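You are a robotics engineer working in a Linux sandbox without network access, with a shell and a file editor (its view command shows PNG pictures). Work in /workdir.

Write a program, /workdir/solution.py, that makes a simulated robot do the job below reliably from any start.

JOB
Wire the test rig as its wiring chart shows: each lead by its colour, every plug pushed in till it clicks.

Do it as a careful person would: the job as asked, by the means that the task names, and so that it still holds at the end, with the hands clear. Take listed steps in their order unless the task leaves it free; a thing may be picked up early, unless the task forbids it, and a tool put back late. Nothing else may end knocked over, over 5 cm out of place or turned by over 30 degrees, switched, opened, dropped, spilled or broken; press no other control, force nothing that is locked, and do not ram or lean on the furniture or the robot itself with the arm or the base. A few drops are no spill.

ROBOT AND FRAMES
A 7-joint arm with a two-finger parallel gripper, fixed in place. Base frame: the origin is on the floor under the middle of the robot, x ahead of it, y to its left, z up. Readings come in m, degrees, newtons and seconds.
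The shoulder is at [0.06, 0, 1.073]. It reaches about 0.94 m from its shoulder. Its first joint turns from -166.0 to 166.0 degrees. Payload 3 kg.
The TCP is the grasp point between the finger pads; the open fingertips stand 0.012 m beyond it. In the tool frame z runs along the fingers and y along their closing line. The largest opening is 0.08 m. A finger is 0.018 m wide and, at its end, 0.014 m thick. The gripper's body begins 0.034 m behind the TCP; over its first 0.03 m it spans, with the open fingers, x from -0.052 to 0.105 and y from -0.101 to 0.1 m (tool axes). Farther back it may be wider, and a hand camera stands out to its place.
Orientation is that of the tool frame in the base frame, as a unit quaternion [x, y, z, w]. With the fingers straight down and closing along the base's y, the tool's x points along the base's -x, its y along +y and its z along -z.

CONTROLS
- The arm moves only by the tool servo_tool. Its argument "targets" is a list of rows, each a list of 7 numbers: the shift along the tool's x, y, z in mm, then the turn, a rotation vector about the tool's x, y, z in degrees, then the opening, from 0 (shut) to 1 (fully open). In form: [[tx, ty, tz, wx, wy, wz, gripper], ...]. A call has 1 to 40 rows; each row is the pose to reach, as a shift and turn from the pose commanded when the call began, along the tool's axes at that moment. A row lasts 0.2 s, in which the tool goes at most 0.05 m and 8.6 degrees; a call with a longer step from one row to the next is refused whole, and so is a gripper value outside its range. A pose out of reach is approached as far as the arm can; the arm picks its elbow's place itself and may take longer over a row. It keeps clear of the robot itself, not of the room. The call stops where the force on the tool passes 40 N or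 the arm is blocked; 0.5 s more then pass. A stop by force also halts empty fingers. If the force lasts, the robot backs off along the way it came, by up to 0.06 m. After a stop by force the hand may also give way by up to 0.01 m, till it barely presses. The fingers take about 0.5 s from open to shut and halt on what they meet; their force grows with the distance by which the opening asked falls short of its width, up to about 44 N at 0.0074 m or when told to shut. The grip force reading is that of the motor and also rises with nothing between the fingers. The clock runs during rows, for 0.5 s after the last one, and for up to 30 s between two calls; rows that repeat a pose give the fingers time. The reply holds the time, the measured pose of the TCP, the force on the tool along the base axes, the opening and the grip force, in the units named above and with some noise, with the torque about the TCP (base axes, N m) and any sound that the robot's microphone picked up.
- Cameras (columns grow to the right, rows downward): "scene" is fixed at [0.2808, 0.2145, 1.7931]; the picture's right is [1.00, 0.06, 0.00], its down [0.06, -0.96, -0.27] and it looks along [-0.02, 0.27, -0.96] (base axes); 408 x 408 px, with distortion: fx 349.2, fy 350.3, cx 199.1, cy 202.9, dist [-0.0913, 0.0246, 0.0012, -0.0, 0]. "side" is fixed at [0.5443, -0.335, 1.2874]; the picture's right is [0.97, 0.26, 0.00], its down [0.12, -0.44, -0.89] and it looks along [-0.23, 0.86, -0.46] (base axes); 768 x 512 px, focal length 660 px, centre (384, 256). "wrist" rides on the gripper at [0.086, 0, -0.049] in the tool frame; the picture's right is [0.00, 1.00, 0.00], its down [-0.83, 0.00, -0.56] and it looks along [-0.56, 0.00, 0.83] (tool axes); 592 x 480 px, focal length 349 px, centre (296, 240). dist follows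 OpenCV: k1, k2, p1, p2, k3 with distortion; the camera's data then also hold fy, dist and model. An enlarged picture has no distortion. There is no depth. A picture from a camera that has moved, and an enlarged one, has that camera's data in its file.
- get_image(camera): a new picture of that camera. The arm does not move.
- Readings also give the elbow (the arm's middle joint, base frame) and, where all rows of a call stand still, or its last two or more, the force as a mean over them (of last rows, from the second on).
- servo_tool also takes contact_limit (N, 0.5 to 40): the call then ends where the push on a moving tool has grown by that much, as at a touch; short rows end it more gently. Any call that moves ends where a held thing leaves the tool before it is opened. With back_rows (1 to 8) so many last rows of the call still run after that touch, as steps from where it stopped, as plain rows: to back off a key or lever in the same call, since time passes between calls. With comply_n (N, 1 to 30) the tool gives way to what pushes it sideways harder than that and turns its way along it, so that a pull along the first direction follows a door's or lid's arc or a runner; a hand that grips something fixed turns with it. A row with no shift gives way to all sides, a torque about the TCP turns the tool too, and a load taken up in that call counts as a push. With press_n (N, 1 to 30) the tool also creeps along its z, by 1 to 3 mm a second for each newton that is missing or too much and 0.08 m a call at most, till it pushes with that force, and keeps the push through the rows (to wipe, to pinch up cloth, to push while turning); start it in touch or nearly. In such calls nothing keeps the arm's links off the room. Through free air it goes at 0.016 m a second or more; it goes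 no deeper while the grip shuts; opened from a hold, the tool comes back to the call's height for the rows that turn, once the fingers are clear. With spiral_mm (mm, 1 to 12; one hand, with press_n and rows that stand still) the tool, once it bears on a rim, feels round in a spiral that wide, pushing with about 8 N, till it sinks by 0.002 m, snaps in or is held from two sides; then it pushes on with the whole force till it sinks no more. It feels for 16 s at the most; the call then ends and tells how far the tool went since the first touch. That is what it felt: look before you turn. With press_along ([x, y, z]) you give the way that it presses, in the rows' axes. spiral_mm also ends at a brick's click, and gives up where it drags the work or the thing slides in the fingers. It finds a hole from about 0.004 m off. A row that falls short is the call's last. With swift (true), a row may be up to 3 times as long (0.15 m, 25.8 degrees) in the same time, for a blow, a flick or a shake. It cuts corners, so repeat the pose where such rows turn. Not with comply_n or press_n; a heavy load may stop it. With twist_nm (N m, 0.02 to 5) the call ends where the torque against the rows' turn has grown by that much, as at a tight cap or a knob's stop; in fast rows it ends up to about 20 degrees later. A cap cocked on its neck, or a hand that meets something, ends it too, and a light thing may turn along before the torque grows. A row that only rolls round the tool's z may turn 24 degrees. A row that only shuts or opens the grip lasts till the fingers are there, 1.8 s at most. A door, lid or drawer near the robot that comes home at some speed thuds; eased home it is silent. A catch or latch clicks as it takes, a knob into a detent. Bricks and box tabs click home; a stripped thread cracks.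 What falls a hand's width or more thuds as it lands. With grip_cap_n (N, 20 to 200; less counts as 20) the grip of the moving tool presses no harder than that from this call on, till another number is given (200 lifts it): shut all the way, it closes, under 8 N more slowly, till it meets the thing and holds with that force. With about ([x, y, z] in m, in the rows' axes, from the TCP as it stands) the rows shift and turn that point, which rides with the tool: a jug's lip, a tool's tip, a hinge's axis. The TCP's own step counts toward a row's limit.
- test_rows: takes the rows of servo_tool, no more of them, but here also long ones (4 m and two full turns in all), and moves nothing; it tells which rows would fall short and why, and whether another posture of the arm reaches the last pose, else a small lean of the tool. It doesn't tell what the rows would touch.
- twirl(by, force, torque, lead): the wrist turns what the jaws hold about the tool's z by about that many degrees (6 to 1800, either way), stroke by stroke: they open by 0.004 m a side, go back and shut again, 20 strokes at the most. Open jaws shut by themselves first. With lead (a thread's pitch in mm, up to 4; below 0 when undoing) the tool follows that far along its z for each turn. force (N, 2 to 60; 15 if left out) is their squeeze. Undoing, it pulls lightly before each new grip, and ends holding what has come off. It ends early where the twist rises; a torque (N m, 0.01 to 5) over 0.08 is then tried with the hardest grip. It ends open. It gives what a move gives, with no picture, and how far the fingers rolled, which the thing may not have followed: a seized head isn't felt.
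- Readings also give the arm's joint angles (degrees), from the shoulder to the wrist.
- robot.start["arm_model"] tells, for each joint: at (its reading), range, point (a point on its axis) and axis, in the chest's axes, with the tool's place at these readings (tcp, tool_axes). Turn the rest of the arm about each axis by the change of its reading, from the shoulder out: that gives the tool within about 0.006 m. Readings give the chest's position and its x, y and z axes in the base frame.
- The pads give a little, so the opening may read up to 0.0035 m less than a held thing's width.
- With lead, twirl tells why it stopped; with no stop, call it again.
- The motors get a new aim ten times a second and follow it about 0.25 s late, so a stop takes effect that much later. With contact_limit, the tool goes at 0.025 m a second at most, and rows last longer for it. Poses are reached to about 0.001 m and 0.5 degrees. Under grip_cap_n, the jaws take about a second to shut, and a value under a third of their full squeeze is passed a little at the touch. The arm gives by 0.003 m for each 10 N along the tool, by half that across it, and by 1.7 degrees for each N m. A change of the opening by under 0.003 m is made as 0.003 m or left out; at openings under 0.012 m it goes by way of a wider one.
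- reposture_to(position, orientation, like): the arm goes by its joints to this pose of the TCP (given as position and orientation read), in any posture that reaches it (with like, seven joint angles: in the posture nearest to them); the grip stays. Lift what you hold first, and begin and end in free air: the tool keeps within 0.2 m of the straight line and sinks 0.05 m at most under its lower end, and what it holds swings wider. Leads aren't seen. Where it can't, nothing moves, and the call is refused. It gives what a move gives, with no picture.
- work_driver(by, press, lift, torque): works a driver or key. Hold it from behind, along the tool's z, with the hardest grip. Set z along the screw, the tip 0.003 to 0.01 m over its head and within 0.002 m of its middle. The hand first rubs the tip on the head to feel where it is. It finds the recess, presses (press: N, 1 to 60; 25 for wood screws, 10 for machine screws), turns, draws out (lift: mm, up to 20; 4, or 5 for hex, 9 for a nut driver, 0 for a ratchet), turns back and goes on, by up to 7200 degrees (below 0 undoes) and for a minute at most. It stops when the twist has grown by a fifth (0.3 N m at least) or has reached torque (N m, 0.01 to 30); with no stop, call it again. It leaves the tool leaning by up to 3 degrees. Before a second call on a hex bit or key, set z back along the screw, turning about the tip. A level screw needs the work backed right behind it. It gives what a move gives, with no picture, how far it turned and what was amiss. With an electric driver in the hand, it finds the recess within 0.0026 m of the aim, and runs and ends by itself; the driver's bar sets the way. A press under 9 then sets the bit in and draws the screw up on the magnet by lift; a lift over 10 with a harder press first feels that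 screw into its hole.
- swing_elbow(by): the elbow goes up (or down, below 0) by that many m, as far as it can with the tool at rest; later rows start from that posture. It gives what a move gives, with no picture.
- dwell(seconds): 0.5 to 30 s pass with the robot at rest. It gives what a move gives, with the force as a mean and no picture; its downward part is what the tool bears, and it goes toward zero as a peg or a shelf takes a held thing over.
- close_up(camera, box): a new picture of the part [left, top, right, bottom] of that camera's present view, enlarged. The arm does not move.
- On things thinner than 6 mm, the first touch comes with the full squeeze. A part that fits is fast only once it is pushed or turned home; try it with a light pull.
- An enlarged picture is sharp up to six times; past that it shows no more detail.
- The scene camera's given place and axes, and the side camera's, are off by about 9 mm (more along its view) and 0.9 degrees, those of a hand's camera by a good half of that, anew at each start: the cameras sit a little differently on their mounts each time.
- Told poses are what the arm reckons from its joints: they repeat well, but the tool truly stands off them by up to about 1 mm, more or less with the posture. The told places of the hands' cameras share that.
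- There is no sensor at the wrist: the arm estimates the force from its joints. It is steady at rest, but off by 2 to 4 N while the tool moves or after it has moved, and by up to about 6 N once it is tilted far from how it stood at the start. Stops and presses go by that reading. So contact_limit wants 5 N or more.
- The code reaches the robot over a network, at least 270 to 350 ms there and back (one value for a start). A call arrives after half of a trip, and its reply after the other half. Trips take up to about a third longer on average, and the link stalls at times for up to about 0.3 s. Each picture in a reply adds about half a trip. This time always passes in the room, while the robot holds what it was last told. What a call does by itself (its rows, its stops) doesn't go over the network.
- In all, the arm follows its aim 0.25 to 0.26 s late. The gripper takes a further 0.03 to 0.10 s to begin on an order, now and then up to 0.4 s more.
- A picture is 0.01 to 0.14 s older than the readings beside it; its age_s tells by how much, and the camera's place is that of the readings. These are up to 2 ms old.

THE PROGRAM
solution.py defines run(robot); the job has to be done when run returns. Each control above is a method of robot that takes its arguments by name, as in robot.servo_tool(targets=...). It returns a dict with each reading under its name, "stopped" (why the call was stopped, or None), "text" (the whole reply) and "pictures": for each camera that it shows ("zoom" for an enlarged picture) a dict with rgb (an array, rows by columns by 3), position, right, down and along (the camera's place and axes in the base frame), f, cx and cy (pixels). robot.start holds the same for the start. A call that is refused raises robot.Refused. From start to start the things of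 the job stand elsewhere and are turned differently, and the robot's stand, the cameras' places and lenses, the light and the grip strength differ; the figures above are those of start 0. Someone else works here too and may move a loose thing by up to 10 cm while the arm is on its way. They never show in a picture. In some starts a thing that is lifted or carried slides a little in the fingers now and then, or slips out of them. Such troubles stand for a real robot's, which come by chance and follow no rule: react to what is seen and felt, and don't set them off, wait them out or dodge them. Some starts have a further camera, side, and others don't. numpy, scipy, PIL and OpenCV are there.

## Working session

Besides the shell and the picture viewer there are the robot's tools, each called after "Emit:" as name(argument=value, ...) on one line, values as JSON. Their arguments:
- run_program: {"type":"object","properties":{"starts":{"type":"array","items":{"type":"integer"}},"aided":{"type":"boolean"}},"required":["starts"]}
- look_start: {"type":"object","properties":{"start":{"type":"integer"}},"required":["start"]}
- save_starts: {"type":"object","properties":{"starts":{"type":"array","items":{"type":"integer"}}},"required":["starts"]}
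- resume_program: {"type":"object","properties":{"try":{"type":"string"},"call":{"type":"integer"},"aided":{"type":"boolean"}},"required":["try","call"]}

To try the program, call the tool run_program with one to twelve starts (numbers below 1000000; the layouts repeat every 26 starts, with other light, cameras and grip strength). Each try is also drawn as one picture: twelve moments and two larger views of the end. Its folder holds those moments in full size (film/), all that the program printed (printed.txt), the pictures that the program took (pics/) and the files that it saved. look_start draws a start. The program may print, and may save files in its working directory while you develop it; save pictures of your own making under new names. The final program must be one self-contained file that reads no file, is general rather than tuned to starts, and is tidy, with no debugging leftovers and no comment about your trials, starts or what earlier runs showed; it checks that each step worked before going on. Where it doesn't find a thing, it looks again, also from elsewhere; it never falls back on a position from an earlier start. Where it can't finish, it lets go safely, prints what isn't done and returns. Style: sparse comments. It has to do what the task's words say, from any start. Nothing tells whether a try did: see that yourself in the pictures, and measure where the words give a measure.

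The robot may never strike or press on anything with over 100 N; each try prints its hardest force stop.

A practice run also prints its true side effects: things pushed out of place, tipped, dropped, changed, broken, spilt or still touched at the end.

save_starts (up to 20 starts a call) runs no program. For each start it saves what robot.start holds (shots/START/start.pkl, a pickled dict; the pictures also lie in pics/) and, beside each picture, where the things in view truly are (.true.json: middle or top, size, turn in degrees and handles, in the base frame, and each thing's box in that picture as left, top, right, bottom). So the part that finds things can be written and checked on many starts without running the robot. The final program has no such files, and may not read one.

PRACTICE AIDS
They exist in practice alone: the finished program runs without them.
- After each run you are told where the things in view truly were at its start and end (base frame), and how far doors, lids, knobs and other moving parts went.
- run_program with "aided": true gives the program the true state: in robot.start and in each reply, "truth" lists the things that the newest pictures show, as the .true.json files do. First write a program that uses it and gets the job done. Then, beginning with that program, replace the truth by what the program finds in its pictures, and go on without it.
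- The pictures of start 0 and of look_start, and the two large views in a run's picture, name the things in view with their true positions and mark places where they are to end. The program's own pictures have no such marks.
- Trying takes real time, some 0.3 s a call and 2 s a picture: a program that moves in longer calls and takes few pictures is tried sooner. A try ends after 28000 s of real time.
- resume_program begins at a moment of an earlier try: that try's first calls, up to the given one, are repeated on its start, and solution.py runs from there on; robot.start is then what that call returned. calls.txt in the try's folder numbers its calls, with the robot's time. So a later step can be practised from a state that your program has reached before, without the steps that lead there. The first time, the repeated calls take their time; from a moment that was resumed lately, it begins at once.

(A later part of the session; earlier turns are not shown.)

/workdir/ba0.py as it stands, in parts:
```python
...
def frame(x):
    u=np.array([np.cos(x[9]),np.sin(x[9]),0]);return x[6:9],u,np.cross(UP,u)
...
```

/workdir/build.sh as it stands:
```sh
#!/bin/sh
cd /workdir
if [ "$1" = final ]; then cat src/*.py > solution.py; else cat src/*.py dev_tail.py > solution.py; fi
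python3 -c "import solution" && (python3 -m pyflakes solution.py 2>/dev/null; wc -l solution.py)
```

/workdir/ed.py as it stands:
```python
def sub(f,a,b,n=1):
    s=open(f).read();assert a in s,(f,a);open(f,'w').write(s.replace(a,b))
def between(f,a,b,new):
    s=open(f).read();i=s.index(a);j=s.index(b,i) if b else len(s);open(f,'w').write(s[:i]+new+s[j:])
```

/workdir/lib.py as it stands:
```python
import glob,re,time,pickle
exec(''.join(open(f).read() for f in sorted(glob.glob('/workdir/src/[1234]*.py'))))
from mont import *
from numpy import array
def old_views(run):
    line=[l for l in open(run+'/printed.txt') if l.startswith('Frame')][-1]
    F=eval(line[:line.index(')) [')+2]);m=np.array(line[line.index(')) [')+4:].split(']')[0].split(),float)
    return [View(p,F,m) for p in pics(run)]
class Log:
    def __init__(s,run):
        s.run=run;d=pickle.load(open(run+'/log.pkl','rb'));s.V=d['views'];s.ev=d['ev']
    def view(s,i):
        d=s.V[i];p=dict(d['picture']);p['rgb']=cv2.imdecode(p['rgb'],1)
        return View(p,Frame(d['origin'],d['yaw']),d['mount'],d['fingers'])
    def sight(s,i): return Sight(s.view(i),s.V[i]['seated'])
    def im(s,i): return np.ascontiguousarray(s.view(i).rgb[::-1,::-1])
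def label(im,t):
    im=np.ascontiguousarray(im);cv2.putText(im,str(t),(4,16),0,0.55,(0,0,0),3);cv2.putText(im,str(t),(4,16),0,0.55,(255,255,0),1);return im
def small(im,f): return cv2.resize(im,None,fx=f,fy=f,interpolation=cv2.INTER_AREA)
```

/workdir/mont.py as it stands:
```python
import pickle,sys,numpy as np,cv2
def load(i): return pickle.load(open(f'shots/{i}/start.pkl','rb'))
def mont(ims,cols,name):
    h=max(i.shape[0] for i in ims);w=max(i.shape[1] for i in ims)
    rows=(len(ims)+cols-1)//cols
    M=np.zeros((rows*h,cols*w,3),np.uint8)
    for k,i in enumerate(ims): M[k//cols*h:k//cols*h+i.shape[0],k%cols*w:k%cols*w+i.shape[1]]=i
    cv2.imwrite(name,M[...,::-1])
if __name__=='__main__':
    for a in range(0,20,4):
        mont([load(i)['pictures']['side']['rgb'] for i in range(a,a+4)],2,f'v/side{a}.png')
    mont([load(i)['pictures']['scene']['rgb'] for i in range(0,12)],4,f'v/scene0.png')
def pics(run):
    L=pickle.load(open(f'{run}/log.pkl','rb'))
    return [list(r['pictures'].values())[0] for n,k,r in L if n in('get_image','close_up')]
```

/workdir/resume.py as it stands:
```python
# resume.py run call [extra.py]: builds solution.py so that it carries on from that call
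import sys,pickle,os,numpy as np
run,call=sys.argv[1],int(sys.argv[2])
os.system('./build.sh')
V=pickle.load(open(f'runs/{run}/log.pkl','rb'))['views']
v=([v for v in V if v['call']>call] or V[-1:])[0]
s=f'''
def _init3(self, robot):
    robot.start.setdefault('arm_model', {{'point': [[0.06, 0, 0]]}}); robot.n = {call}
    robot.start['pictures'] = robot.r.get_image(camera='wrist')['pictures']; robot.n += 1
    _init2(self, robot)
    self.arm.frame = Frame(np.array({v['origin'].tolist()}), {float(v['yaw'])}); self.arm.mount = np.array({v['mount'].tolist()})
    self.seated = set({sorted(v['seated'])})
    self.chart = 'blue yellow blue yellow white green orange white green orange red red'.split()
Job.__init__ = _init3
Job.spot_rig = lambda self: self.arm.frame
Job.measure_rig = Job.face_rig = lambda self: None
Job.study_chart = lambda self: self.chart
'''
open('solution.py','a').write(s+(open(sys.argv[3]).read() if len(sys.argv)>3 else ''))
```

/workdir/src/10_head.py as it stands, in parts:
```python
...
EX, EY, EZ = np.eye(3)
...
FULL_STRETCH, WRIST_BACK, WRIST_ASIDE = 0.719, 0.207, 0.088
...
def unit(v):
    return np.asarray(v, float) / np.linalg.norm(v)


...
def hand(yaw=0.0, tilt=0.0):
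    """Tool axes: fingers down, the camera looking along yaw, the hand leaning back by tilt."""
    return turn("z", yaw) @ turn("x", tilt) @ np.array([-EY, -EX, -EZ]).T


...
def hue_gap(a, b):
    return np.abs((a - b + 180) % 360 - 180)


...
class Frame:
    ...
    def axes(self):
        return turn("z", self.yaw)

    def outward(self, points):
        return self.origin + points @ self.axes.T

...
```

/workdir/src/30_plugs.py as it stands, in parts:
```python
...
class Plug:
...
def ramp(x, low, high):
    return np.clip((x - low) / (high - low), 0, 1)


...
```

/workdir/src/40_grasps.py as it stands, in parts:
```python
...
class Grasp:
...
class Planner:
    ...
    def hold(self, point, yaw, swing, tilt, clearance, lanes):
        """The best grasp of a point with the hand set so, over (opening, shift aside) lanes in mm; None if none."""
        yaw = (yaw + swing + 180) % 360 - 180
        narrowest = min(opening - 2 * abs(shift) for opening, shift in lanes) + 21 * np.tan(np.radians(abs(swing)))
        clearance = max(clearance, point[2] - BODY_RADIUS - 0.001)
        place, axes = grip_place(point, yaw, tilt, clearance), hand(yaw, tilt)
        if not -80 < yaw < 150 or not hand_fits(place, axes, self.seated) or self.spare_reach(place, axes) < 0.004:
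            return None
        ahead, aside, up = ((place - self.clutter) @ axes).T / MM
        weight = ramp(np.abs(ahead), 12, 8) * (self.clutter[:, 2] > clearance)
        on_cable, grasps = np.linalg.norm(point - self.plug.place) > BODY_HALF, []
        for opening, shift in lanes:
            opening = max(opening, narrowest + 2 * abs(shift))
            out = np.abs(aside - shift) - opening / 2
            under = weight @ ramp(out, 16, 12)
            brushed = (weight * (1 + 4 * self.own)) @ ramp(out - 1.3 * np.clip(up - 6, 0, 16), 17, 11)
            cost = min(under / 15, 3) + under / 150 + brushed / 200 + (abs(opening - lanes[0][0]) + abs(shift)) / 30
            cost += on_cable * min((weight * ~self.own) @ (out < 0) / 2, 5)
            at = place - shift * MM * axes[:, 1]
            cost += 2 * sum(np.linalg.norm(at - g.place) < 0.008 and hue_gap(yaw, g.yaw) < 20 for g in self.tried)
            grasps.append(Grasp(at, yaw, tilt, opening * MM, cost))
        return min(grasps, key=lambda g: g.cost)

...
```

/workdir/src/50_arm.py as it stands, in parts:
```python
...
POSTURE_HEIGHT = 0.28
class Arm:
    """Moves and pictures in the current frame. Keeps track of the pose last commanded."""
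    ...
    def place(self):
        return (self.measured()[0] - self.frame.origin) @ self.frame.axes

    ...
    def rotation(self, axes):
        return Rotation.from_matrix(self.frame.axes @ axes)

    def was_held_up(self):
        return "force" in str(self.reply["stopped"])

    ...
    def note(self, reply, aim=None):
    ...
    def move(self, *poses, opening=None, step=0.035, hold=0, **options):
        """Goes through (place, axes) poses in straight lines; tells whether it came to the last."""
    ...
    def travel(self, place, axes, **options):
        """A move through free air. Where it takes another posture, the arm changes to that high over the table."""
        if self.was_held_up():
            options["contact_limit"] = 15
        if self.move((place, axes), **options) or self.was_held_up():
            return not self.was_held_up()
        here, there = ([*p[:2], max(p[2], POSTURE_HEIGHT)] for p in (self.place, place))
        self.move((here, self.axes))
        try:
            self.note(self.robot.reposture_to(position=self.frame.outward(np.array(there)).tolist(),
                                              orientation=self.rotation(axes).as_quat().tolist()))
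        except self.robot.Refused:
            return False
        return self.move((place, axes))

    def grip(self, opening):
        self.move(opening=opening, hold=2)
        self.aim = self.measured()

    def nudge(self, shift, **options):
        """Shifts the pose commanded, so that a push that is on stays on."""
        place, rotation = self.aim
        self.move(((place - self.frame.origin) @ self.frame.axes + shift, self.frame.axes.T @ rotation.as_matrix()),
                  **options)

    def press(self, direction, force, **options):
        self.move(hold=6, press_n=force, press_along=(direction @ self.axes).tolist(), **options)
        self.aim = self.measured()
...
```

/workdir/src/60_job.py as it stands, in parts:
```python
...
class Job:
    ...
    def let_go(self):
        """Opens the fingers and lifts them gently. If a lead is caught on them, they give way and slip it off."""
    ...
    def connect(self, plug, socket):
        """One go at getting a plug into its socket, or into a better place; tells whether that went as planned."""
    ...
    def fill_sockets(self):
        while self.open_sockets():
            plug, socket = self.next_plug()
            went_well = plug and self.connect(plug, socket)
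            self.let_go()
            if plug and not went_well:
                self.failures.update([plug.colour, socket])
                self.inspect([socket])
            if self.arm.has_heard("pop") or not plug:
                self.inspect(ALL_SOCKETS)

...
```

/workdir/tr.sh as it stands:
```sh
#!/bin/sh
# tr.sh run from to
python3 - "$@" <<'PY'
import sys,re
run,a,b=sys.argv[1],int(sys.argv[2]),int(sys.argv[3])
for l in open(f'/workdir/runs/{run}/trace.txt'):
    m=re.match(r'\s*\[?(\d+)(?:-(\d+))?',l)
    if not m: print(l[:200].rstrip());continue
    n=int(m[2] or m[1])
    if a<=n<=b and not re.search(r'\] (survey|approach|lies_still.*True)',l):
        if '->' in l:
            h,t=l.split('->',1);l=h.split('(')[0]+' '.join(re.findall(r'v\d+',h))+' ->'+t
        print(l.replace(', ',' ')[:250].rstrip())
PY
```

```bash
cd /workdir && cat > t30.py <<'E'
from lib import *
import sys
def roll(F,place,axes,sh=np.array([0.06,0,1.073])):
    x,y,z=(F.axes@axes).T;out=np.zeros(3)
    for _ in range(5):
        w=F.outward(place)-WRIST_BACK*z-WRIST_ASIDE*out-sh;d=np.linalg.norm(w)
        drop=np.arccos(min((0.393**2+d*d-0.327**2)/(2*0.393*d),1))+0.212-np.arcsin(w[2]/d)
        f=unit(w*[1,1,0])*np.cos(drop)-EZ*np.sin(drop);out=unit(f-(f@z)*z)
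    return np.degrees(np.arctan2(out@y,-out@x)),np.degrees(np.arccos(f@z))
rows=[]
for run in sys.argv[1:]:
    L=Log('runs/'+run);F=Frame(L.V[-1]['origin'],L.V[-1]['yaw'])
    for name,n,a,r in L.ev:
        if name=='take':
            g=Grasp(**a[1][1]);q,b=roll(F,g.place,g.axes);q=q-360*(q>0 and g.yaw>60)
            rows.append((round(q),round(b),run[4:],n,round(g.yaw),g.tilt,r))
rows.sort()
for r in rows[:6]+[r for r in rows if r[0]>88]: print(*r)
print(len(rows),min(r[1] for r in rows))
E
python3 t30.py $(cd runs; ls -d 032* 031* 029* 026* 022*); python3 - <<'E'
import pickle,glob
print({tuple(pickle.load(open(f,'rb'))['chest position']) for f in glob.glob('/workdir/shots/*/start.pkl')})
E
```

```text
-180 21 start297 265 17 21 True
-177 11 start403 269 39 12 True
-176 14 start333 404 37 20 True
-165 12 start283 279 27 20 True
-158 19 start427 265 128 12 True
-144 13 start299 172 135 4 True
89 9 start333 196 -44 4 True
89 21 start428 207 -28 12 True
90 9 start281 234 -44 4 True
90 9 start385 212 -44 4 True
90 14 start428 63 -35 12 True
90 16 start255 342 -78 -8 True
90 28 start420 315 -17 12 True
90 29 start238 305 -17 12 True
91 9 start255 221 -45 4 True
91 9 start411 200 -45 4 True
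91 14 start269 401 -16 12 True
91 16 start307 282 -79 -8 True
91 23 start344 394 -21 12 True
91 26 start307 265 -34 12 True
91 36 start229 274 -24 17 True
91 43 start309 318 -39 6 True
92 9 start229 214 -46 4 True
92 9 start307 215 -47 4 True
92 11 start424 501 -60 4 True
92 14 start229 359 -53 4 True
93 14 start255 406 -55 4 True
93 15 start229 331 -79 -8 True
93 16 start235 313 -29 12 True
93 26 start229 297 -36 12 True
93 33 start333 281 -30 12 False
94 9 start359 199 -48 4 True
94 13 start423 62 -73 12 True
94 15 start428 38 -26 17 True
94 16 start423 296 -31 12 True
94 31 start255 540 -38 4 True
95 15 start231 62 -38 12 True
95 15 start361 113 -38 12 True
95 32 start255 523 -39 4 True
95 34 start333 296 -33 12 True
96 12 start231 223 -67 12 True
96 32 start385 359 -31 12 True
97 8 start333 364 -65 4 True
97 18 start269 378 -50 4 True
97 26 start416 283 -39 17 True
97 40 start244 384 -46 12 True
98 12 start283 225 -67 12 True
98 14 start229 380 -59 4 True
98 16 start257 113 -40 12 True
98 19 start347 359 -52 4 True
98 20 start418 350 -47 12 True
98 26 start423 279 -63 4 True
98 32 start385 406 -44 6 True
99 8 start273 170 -67 4 True
99 16 start347 376 -24 12 True
99 32 start229 579 -41 4 True
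100 19 start236 198 -60 12 True
101 15 start307 377 -64 6 True
101 18 start419 230 -53 12 True
102 30 start281 507 -39 12 True
102 31 start281 531 -36 12 True
102 38 start270 402 -61 4 True
103 29 start344 377 -51 4 True
103 33 start333 529 -48 4 True
104 10 start299 371 -69 6 True
104 29 start262 451 -39 12 True
104 39 start348 378 -48 17 True
105 29 start266 284 -45 12 True
105 29 start344 312 -45 12 True
105 34 start333 257 -43 12 True
106 32 start411 272 -41 12 True
106 35 start385 335 -45 12 True
107 8 start333 345 -58 4 True
107 16 start281 283 -70 4 True
107 26 start232 363 -40 12 True
107 47 start257 321 -49 12 True
108 24 start229 255 -10 20 True
108 33 start431 366 -64 6 True
109 33 start281 585 -53 4 True
110 33 start411 248 -49 12 True
110 38 start269 312 -47 12 True
110 38 start347 295 -47 12 True
111 15 start229 401 -72 4 True
112 34 start411 391 -57 4 True
113 7 start307 310 -66 4 True
114 10 start418 214 -20 21 True
114 15 start235 130 -56 12 True
114 16 start424 469 -61 12 False
114 18 start229 492 -62 12 True
114 22 start262 282 -62 12 True
114 32 start262 415 -60 4 True
114 35 start307 661 -59 4 True
115 16 start424 437 -60 12 False
115 22 start228 243 -64 12 True
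115 29 start385 319 -53 4 False
115 35 start255 595 -52 12 True
116 15 start273 316 -72 12 True
116 15 start424 421 -61 12 False
116 15 start424 485 -60 12 False
116 24 start244 269 -66 12 True
116 25 start262 432 -66 4 True
116 35 start307 697 -46 12 True
117 27 start421 345 -65 6 True
117 28 start411 408 -57 6 True
117 36 start333 565 -47 12 True
118 7 start247 199 -79 4 False
118 11 start307 331 -39 12 True
118 15 start273 283 -79 12 True
118 15 start424 453 -60 12 False
119 17 start416 351 -65 12 True
120 14 start333 385 -17 20 True
120 40 start229 596 -48 21 True
121 20 start403 469 -55 12 True
121 40 start359 301 -44 20 False
122 14 start247 273 -71 12 True
122 19 start417 318 -65 12 True
123 16 start424 380 -67 12 False
123 17 start351 288 -72 6 True
124 16 start424 344 -67 12 False
124 16 start424 356 -67 12 False
124 18 start347 248 -57 12 True
125 14 start424 518 -66 12 False
125 14 start424 534 -66 12 True
125 16 start424 392 -67 12 False
126 16 start424 368 -67 12 False
126 18 start266 184 -63 12 True
126 21 start273 437 -63 12 True
126 21 start377 265 -63 12 True
127 13 start351 222 -65 12 True
127 21 start299 252 -64 12 True
127 21 start299 480 -71 12 True
127 31 start262 398 -76 4 True
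128 12 start247 255 -66 12 False
129 14 start299 330 -70 12 True
130 5 start430 261 -14 17 True
130 19 start307 945 -77 12 True
130 36 start236 399 -70 12 True
131 20 start247 364 -66 12 True
131 22 start230 246 -66 12 True
131 36 start418 416 -71 12 True
132 16 start232 267 -70 12 True
132 17 start309 178 -68 12 True
132 18 start430 305 -74 12 True
133 17 start283 130 -69 12 True
134 14 start247 298 -77 12 True
134 14 start273 371 -71 12 True
134 19 start233 178 -68 12 True
134 21 start428 248 -69 12 True
134 22 start269 212 -59 17 True
135 38 start420 338 -73 12 True
135 48 start227 361 -76 17 True
136 13 start247 185 -78 12 False
136 15 start377 200 -75 12 True
136 49 start359 359 -74 12 True
138 22 start325 253 -74 12 True
138 26 start307 722 -75 20 True
138 34 start359 413 -76 12 True
138 34 start377 395 -77 12 True
138 34 start403 426 -76 12 True
140 35 start281 604 -73 12 True
140 39 start238 328 -79 12 True
141 43 start359 458 -77 21 True
143 15 start229 446 -74 12 True
145 14 start411 300 -78 12 True
146 14 start255 374 -79 12 True
146 14 start359 482 -78 12 True
146 14 start385 231 -78 12 True
147 14 start281 336 -79 12 True
169 13 start230 179 -26 21 True
175 13 start385 66 -23 21 True
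178 16 start283 181 -9 20 True
179 15 start359 559 18 17 True
1329 2
{(-0.0001, -0.0001, 1.0731), (-0.0, 0.0, 1.073), (-0.0001, 0.0, 1.0729), (0.0001, 0.0001, 1.073), (0.0, 0.0002, 1.0731), (0.0002, 0.0, 1.073), (-0.0001, -0.0001, 1.073), (0.0001, -0.0, 1.0731), (0.0, 0.0, 1.0729), (-0.0, 0.0001, 1.0731), (0.0001, 0.0001, 1.0729), (-0.0, -0.0001, 1.0729), (0.0001, 0.0, 1.073), (-0.0, -0.0, 1.0728), (-0.0002, 0.0001, 1.073), (0.0, 0.0001, 1.073), (-0.0001, -0.0001, 1.0728), (0.0001, -0.0, 1.0729), (-0.0001, -0.0, 1.0731), (0.0001, 0.0001, 1.0732), (0.0001, -0.0001, 1.073), (0.0, 0.0, 1.0731), (0.0001, 0.0, 1.0728), (-0.0, -0.0001, 1.0731), (-0.0001, -0.0, 1.073), (-0.0003, -0.0, 1.073), (0.0001, -0.0001, 1.0729)}
```

```bash
cd /workdir && grep -c reposture runs/03[12]*/calls.txt | grep -v ':0'; python3 - <<'E'
from ed import *
sub('src/50_arm.py','''            return not self.was_held_up()
        here, there = ([*p[:2], max(p[2], POSTURE_HEIGHT)] for p in (self.place, place))
        self.move((here, self.axes))
        try:
            self.note(self.robot.reposture_to(position=self.frame.outward(np.array(there)).tolist(),
                                              orientation=self.rotation(axes).as_quat().tolist()))
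        except self.robot.Refused:
            return False
        return self.move((place, axes))
''','''            return not self.was_held_up()
        return self.reposture(place, axes) and self.move((place, axes))

    def reposture(self, place, axes):
        """Goes by the joints to the plainest posture that has the hand high over this place."""
        here, there = (np.maximum(p, [-np.inf, -np.inf, POSTURE_HEIGHT]) for p in (self.place, place))
        self.move((here, self.axes))
        first, _, third, elbow, _, wrist, roll = self.reply["joint angles"]
        try:
            self.note(self.robot.reposture_to(position=self.frame.outward(there).tolist(),
                                              orientation=self.rotation(axes).as_quat().tolist(),
                                              like=[first + third, 0, 0, elbow, 0, wrist, roll]))
        except self.robot.Refused:
            return False
        return not self.was_held_up()

    def unwind(self):
        """Frees the shoulder where its joints have wound up against each other."""
        pose = [self.place[0], -0.18, POSTURE_HEIGHT], hand()
        if abs(self.reply["joint angles"][2]) > 90 and not self.was_held_up() and self.travel(*pose):
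            self.reposture(*pose)
''')
sub('src/50_arm.py','''"""A move through free air. Where it takes another posture, the arm changes to that high over the table."""''','''"""A move through free air, by way of another posture where it takes one."""''')
sub('src/60_job.py','''                self.failures.update([plug.colour, socket])
''','''                self.failures.update([plug.colour, socket])
                self.arm.unwind()
''')
sub('src/40_grasps.py','''            cost += 2 * sum(np.linalg.norm(at - g.place) < 0.008 and hue_gap(yaw, g.yaw) < 20 for g in self.tried)
''','''            cost += sum(2 * ramp(np.linalg.norm(at - g.place), 0.016, 0.006) for g in self.tried
                        if hue_gap(yaw, g.yaw) < 15)
''')
E
cat > x_stall.py <<'E'

_unw = Arm.unwind
def _unw2(self):
    print('before', self.reply['joint angles']); _unw(self); print('after', self.reply['joint angles'], self.reply['text'][:60])
Arm.unwind = _unw2
def _wire(self):
    self.connect(Plug('white', np.array([0.348, -0.198, 0.008]), -67), 7); self.let_go(); self.arm.unwind()
    self.fill_sockets()
Job.wire = _wire
E
python3 resume.py 032_start424 343 x_stall.py
```

```text
runs/031_start359/calls.txt:1
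runs/031_start403/calls.txt:1
runs/032_start416/calls.txt:1
1575 solution.py
```

Emit:
resume_program(try="032_start424", call=343)

```text
start 424: the program ran to its end; ended at 870 s after 39 calls; force stops 0; side effects: none; picture: runs/034_start424/film.png
truly, at the start (base frame, m): blue lead middle [0.553, 0.418, 0.743]; blue plug middle [0.651, 0.441, 0.746], turned -92.0 degrees; blue plug middle [0.649, 0.389, 0.746], turned -92.0 degrees; yellow lead middle [0.506, 0.262, 0.743]; yellow plug middle [0.592, 0.318, 0.746], turned -72.0 degrees; yellow plug middle [0.608, 0.269, 0.746], turned -71.0 degrees; white lead middle [0.491, 0.154, 0.744]; white plug middle [0.593, 0.184, 0.746], turned -87.0 degrees; white plug middle [0.589, 0.127, 0.747], turned -92.0 degrees; green lead middle [0.545, 0.086, 0.743]; green plug middle [0.646, 0.077, 0.746], turned -111.0 degrees; green plug middle [0.628, 0.027, 0.746], turned -111.0 degrees; orange lead middle [0.545, -0.009, 0.743]; orange plug middle [0.644, -0.027, 0.746], turned -115.0 degrees; orange plug middle [0.622, -0.074, 0.746], turned -115.0 degrees; red lead middle [0.424, -0.171, 0.741]
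truly, at the end (base frame, m): blue lead middle [0.588, 0.39, 0.761]; blue plug middle [0.681, 0.454, 0.782], turned -90.0 degrees; blue plug middle [0.681, 0.326, 0.782], turned -91.0 degrees; yellow lead middle [0.588, 0.331, 0.764]; yellow plug middle [0.683, 0.39, 0.782], turned -90.0 degrees; yellow plug middle [0.683, 0.274, 0.782], turned -90.0 degrees; white lead middle [0.591, 0.142, 0.762]; white plug middle [0.683, 0.222, 0.782], turned -90.0 degrees; white plug middle [0.683, 0.054, 0.782], turned -90.0 degrees; green lead middle [0.597, 0.064, 0.762]; green plug middle [0.681, 0.17, 0.782], turned -90.0 degrees; green plug middle [0.681, -0.01, 0.782], turned -90.0 degrees; orange lead middle [0.596, 0.031, 0.763]; orange plug middle [0.681, 0.118, 0.782], turned -90.0 degrees; orange plug middle [0.681, -0.074, 0.782], turned -90.0 degrees; red lead middle [0.586, -0.158, 0.762]
before [140.3, 9.7, -119.0, 146.9, -5.1, 37.6, 91.5]
after [6.4, -9.1, 10.1, 136.9, 2.1, 51.9, 15.2] time: 809.7
position: [0.5148, 0.136, 1.0208]
orientation: [
seated 12 tows {} fails w7@344 cpu 7 real 72
```

```bash
cd /workdir && ./tr.sh 034_start424 344 372 | cut -c1-150 | grep -vE "seat_of|place_plug"; ./tr.sh 032_start430 200 600 | grep -E "connect  |plan|-> F|stopped|pop|thud" | awk '!/plan v[0-9]+ v[0-9]+ ->/' | cut -c1-160; ls runs/032_start430/film
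```

```text
[348-348] plan v0 v1 -> <G [344.9 -199.1 14.8] yaw -67 tilt 12 open 26  cost 0.07>
   349 t794 approach [345.0 -199.2 110.5] F [-0.5 -1.6 -0.7] w 80.1
[350-350] plan v0 v1 v2 -> <G [344.8 -198.8 14.6] yaw -66 tilt 12 open 26  cost 0.07>
   351 t796 take [338.3 -201.9 89.6] F [-0.1 -0.8 -0.1] w 26.3
[350-351] take  -> False
[344-351] connect  -> False
   352 t801 let_go [318.3 -210.2 196.9] F [0.6 -0.1 -0.8] w 26.3
   353 t804 unwind [318.5 -180.2 279.9] F [0.3 -1.1 -0.8] w 26.3
   354 t805 reposture [318.5 -180.0 279.5] F [0.8 -1.3 -0.8] w 26.3
   355 t810 reposture [318.3 -180.4 280.2] F [0.0 -0.4 -0.8] w 26.3
[355-357] next_plug  -> (<white [348.8 -196.7 6.5] yaw -66.0 pitch 0.0 s 1.00> 7)
[361-361] plan v4 v5 -> <G [345.0 -199.1 15.1] yaw -47 tilt 12 open 26  cost 0.95>
   362 t820 approach [345.2 -199.1 110.5] F [1.0 -1.8 0.1] w 80.1
[363-363] plan v4 v5 v6 -> <G [345.0 -198.9 14.9] yaw -46 tilt 12 open 26  cost 0.96>
   364 t822 take [335.5 -208.4 73.5] F [-0.4 -0.4 -0.4] w 26.0
   365 t824 take [341.3 -203.0 43.8] F [-0.7 -0.4 -1.1] w 26.0
   366 t825 take [342.7 -201.1 31.0] F [0.2 -0.2 -0.4] w 26.0
   367 t828 take [344.5 -199.5 18.0] F [-0.6 -0.8 -0.4] w 26.0
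   368 t830 take [344.5 -198.6 14.4] F [-0.2 -0.2 0.1] w 26.0
   369 t831 take [344.5 -198.6 14.5] F [-0.2 -0.2 0.1] w 12.3
[363-369] take  -> True
   370 t833 carry [329.3 -214.0 18.2] F [0.8 -0.7 -1.1] w 12.0
   371 t843 carry [400.0 -64.1 47.6] F [0.0 -0.9 -0.9] w 12.0
[369-371] carry  -> True
[372-372] fit_held v7 -> <white [399.7 -55.2 38.2] yaw -0.1 pitch 2.1 s 0.52>
[372-372] ring_shift v7 -> ([0.5 0.0 -0.3] 0.876349)
[200-200] plan v54 v55 v56 -> <G [65.9 -61.0 14.6] yaw -12 tilt 12 open 26  cost 0.08>
[194-214] connect  -> True
[234-234] plan v64 v65 v66 -> <G [308.9 -198.7 12.9] yaw -7 tilt 4 open 16 TOW ([360.4 -239.2 13.6] 13.99) cost 0.93>
[228-241] connect  -> True
[261-261] plan v73 v74 v75 -> <G [355.9 -183.0 15.1] yaw -14 tilt 17 open 26  cost 0.61>
[255-276] connect  -> True
[288-288] plan v79 v80 v81 -> <G [281.4 -171.1 14.1] yaw -54 tilt 4 open 16 TOW ([296.2 -250.0 13.6] -37.75) cost 0.68>
[282-295] connect  -> True
[305-305] plan v83 v84 v85 -> <G [308.5 -233.8 14.6] yaw -74 tilt 12 open 28  cost 1.51>
[299-318] connect  -> True
   320 t767 let_go [64.6 -31.3 156.9] F [-0.2 2.2 -1.1] w 22.1  stopped in row 4: the force on the tool changed by
[332-332] plan v88 v89 v90 -> <G [562.0 -60.9 14.6] yaw 1 tilt 12 open 26  cost 0.03>
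[326-346] connect  -> True
[356-356] plan v93 v94 v95 -> <G [497.1 -96.3 12.9] yaw -9 tilt 4 open 16 TOW ([473.7 -204.2 13.6] 1.051) cost 0.83>
[350-363] connect  -> True
[373-373] plan v97 v98 v99 -> <G [447.2 -183.1 14.6] yaw 67 tilt 12 open 26  cost 0.06>
[367-387] connect  -> True
[397-397] plan v102 v103 v104 -> <G [623.4 -131.4 14.6] yaw 4 tilt 12 open 26  cost 0.01>
[391-412] connect  -> True
[422-422] plan v107 v108 v109 -> <G [672.1 -117.5 14.6] yaw -47 tilt 12 open 26  cost 0.01>
[416-436] connect  -> True
00_0s.png
01_36s.png
02_83s.png
03_154s.png
04_218s.png
05_312s.png
06_453s.png
07_638s.png
08_836s.png
09_1033s.png
10_1208s.png
11_1385s.png
```

```bash
cd /workdir && cat ends.py; python3 ends.py 032 2>&1 | tail -15
```

```text
from lib import *
import sys
R=sorted(glob.glob(f'runs/{sys.argv[1]}_*'))
mont([label(Log(r).im(-1)[130:400],r[5:]) for r in R],3 if len(R)>4 else 2,'v/a.png')
for r in R:
    L=Log(r)
    S=[e[3][1] for e in L.ev if e[0]=='seat_of']
    print(r[5:],''.join(s['colour'][0] for s in S),'y',[round(float(s['place'][1]*1000+14),1) for s in S],'min s',round(min(s['score'] for s in S),2) if S else None)
    H=[e[3][1]['score'] for e in L.ev if e[0]=='fit_held'];A=[e[3] for e in L.ev if e[0] in ('aim_ring','ring_shift')]
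    print('   held',len(H),np.round(sorted(H)[:3],2),'ring',np.round(sorted(a[1] for a in A)[:3],2),(np.array([a[0] for a in A]).mean(0)*1000).round(1),(np.array([a[0] for a in A]).std(0)*1000).round(1))
   held 12 [0.49 0.5  0.55] ring [0.72 0.74 0.76] [0.1 0.  0.1] [0.1 0.  0.1]
032_start421 bybywgowgorrbybywgowgorr y [0.2, 0.2, 0.5, 0.2, 0.2, 0.8, 0.0, 0.2, 0.2, 0.8, 0.5, 0.8, 0.5, 0.5, 0.5, 0.0, -0.2, 0.2, 0.2, 0.2, 0.2, 0.5, 0.2, 0.5] min s 0.47
   held 12 [0.55 0.55 0.56] ring [0.71 0.71 0.74] [-0.  0.  0.] [0.2 0.  0.2]
032_start423 bybywgowgorrbybywgowgorr y [0.2, -0.5, 0.2, 0.0, 0.2, 0.2, 0.5, 0.5, 0.5, 0.2, 0.5, 0.8, 0.8, 0.5, 0.8, -0.2, 0.2, 0.8, 0.0, 0.0, 0.0, 0.5, 0.5, 0.2] min s 0.49
   held 12 [0.56 0.57 0.58] ring [0.78 0.79 0.8 ] [0.2 0.  0.1] [0.1 0.  0.1]
032_start424 gwwgwwgwwwgbybywgowgorrbybywgowgorr y [-2.6, -2.9, -2.9, -3.1, -3.3, -3.6, -3.1, -2.9, -3.3, -2.6, -2.6, 0.8, 1.2, 0.8, -0.5, -0.2, 0.5, -0.2, 0.2, 0.5, 0.8, 0.8, 0.8, 0.8, 0.8, 0.5, 0.2, 0.2, 0.5, 0.2, 0.5, 0.2, 0.8, 0.5, 0.8] min s 0.2
   held 12 [0.44 0.5  0.55] ring [0.86 0.88 0.88] [ 0.1  0.  -0.1] [0.2 0.  0.1]
032_start427 bybywgowgorrbybywgowgorr y [0.2, 0.2, 0.0, 0.5, 0.5, -0.2, 0.2, 0.2, -1.0, 0.2, 0.0, 0.2, 0.2, 0.2, 0.8, 0.2, 0.0, 0.0, 0.2, 0.5, -0.2, 0.0, 0.0, 0.2] min s 0.44
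   held 12 [0.47 0.5  0.5 ] ring [0.4  0.44 0.46] [-0.1  0.  -0.2] [0.2 0.  0.2]
032_start428 bybywgowgorrbybywgowgorr y [1.0, 0.2, 0.2, 0.5, 0.5, 0.5, 0.2, 0.5, 0.8, 0.2, 0.2, 0.8, 0.2, -0.2, -0.2, -0.2, -0.2, 0.0, 0.2, 0.2, 0.5, 0.2, 0.2, 0.5] min s 0.45
   held 12 [0.42 0.52 0.53] ring [0.76 0.78 0.83] [-0.   0.   0.1] [0.1 0.  0.1]
032_start430 bybywgowgorrbybywgowgorr y [0.5, 1.0, 0.8, 0.2, 0.2, 0.8, 0.0, -0.5, 0.0, 0.0, 0.0, 0.2, 0.2, 0.2, 0.5, 0.5, 0.5, 0.8, 0.2, 0.2, 0.2, 0.5, 0.0, 0.2] min s 0.51
   held 12 [0.5  0.55 0.61] ring [0.73 0.81 0.83] [-0.2  0.   0.2] [0.1 0.  0.1]
032_start431 bybywgowgorrbybywgowgorr y [-0.5, -0.5, 0.0, 0.0, 0.2, -1.0, -0.2, 0.0, -0.2, 0.5, 0.5, 0.5, 0.0, -0.2, 0.0, 0.2, 0.0, -0.8, 0.2, 0.2, 0.2, 0.2, 0.0, 0.0] min s 0.47
   held 12 [0.58 0.62 0.62] ring [0.76 0.79 0.8 ] [-0.1  0.  -0.1] [0.1 0.  0.1]
```

View /workdir/v/a.png

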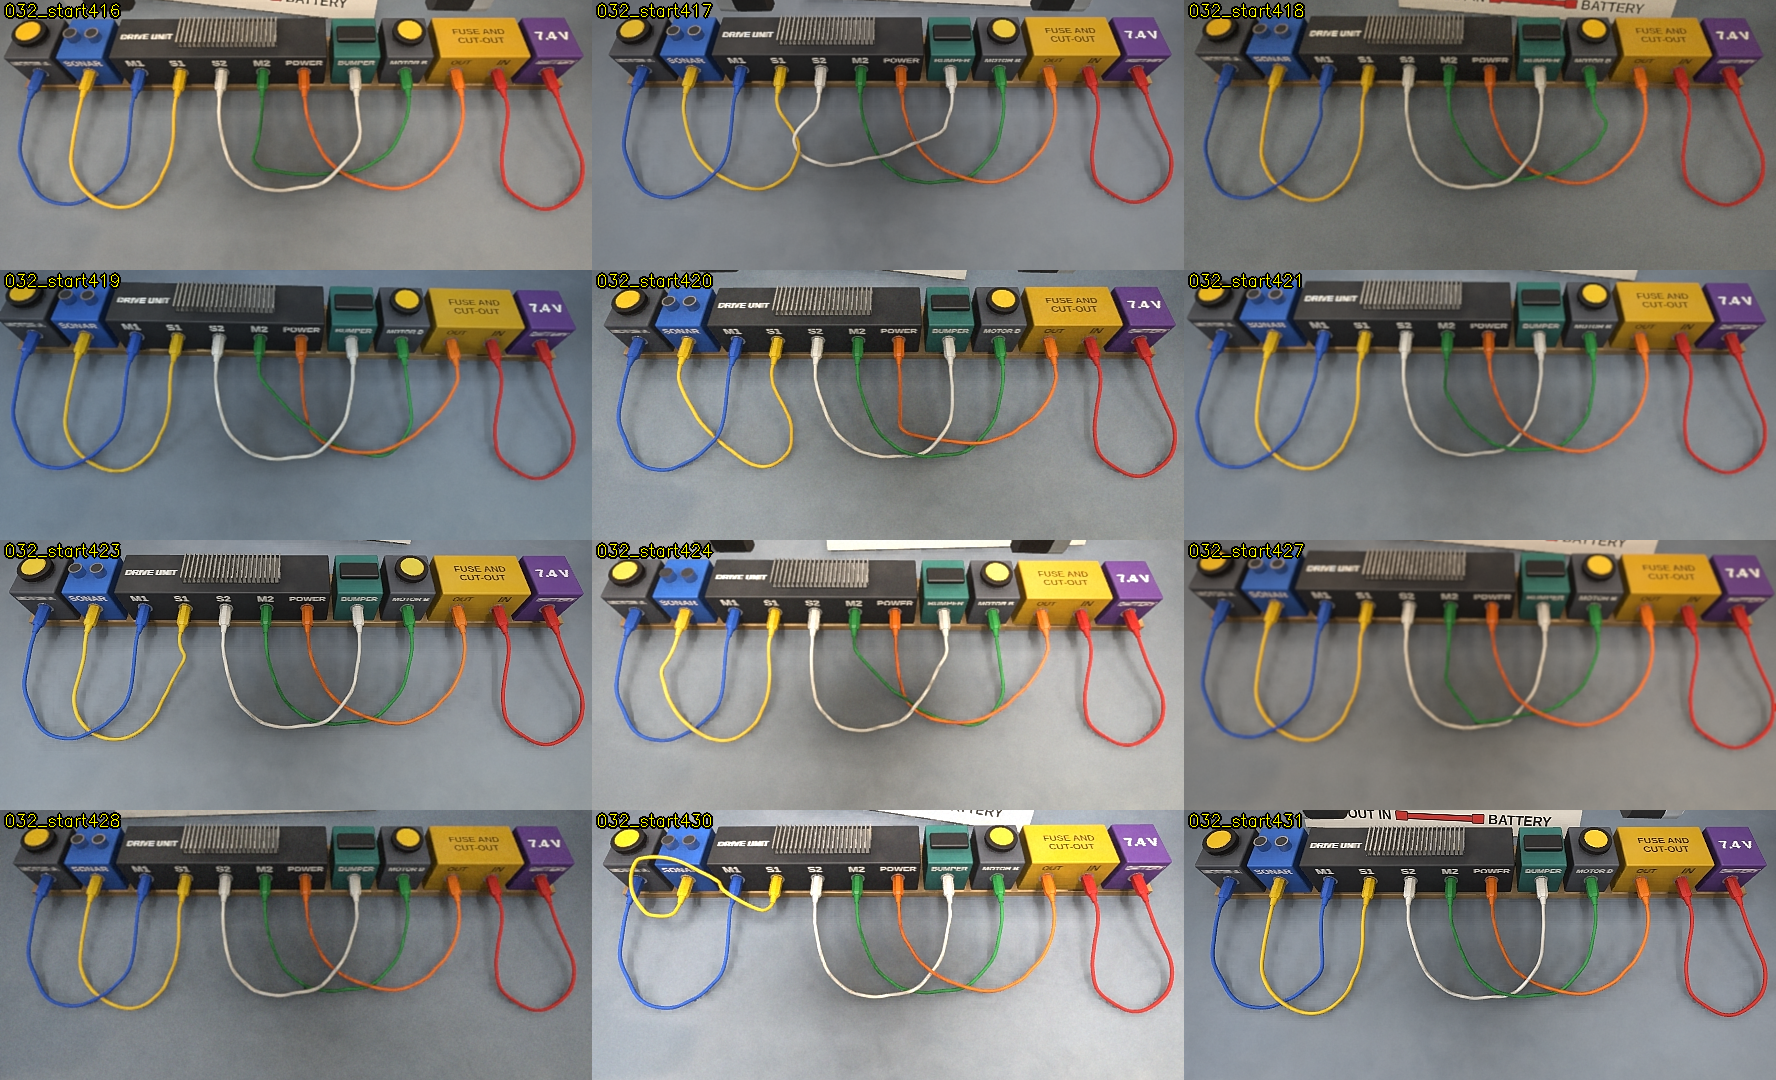

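```bash
cd /workdir && ./build.sh && awk 'length>120' src/*.py
```

```text
1575 solution.py
```

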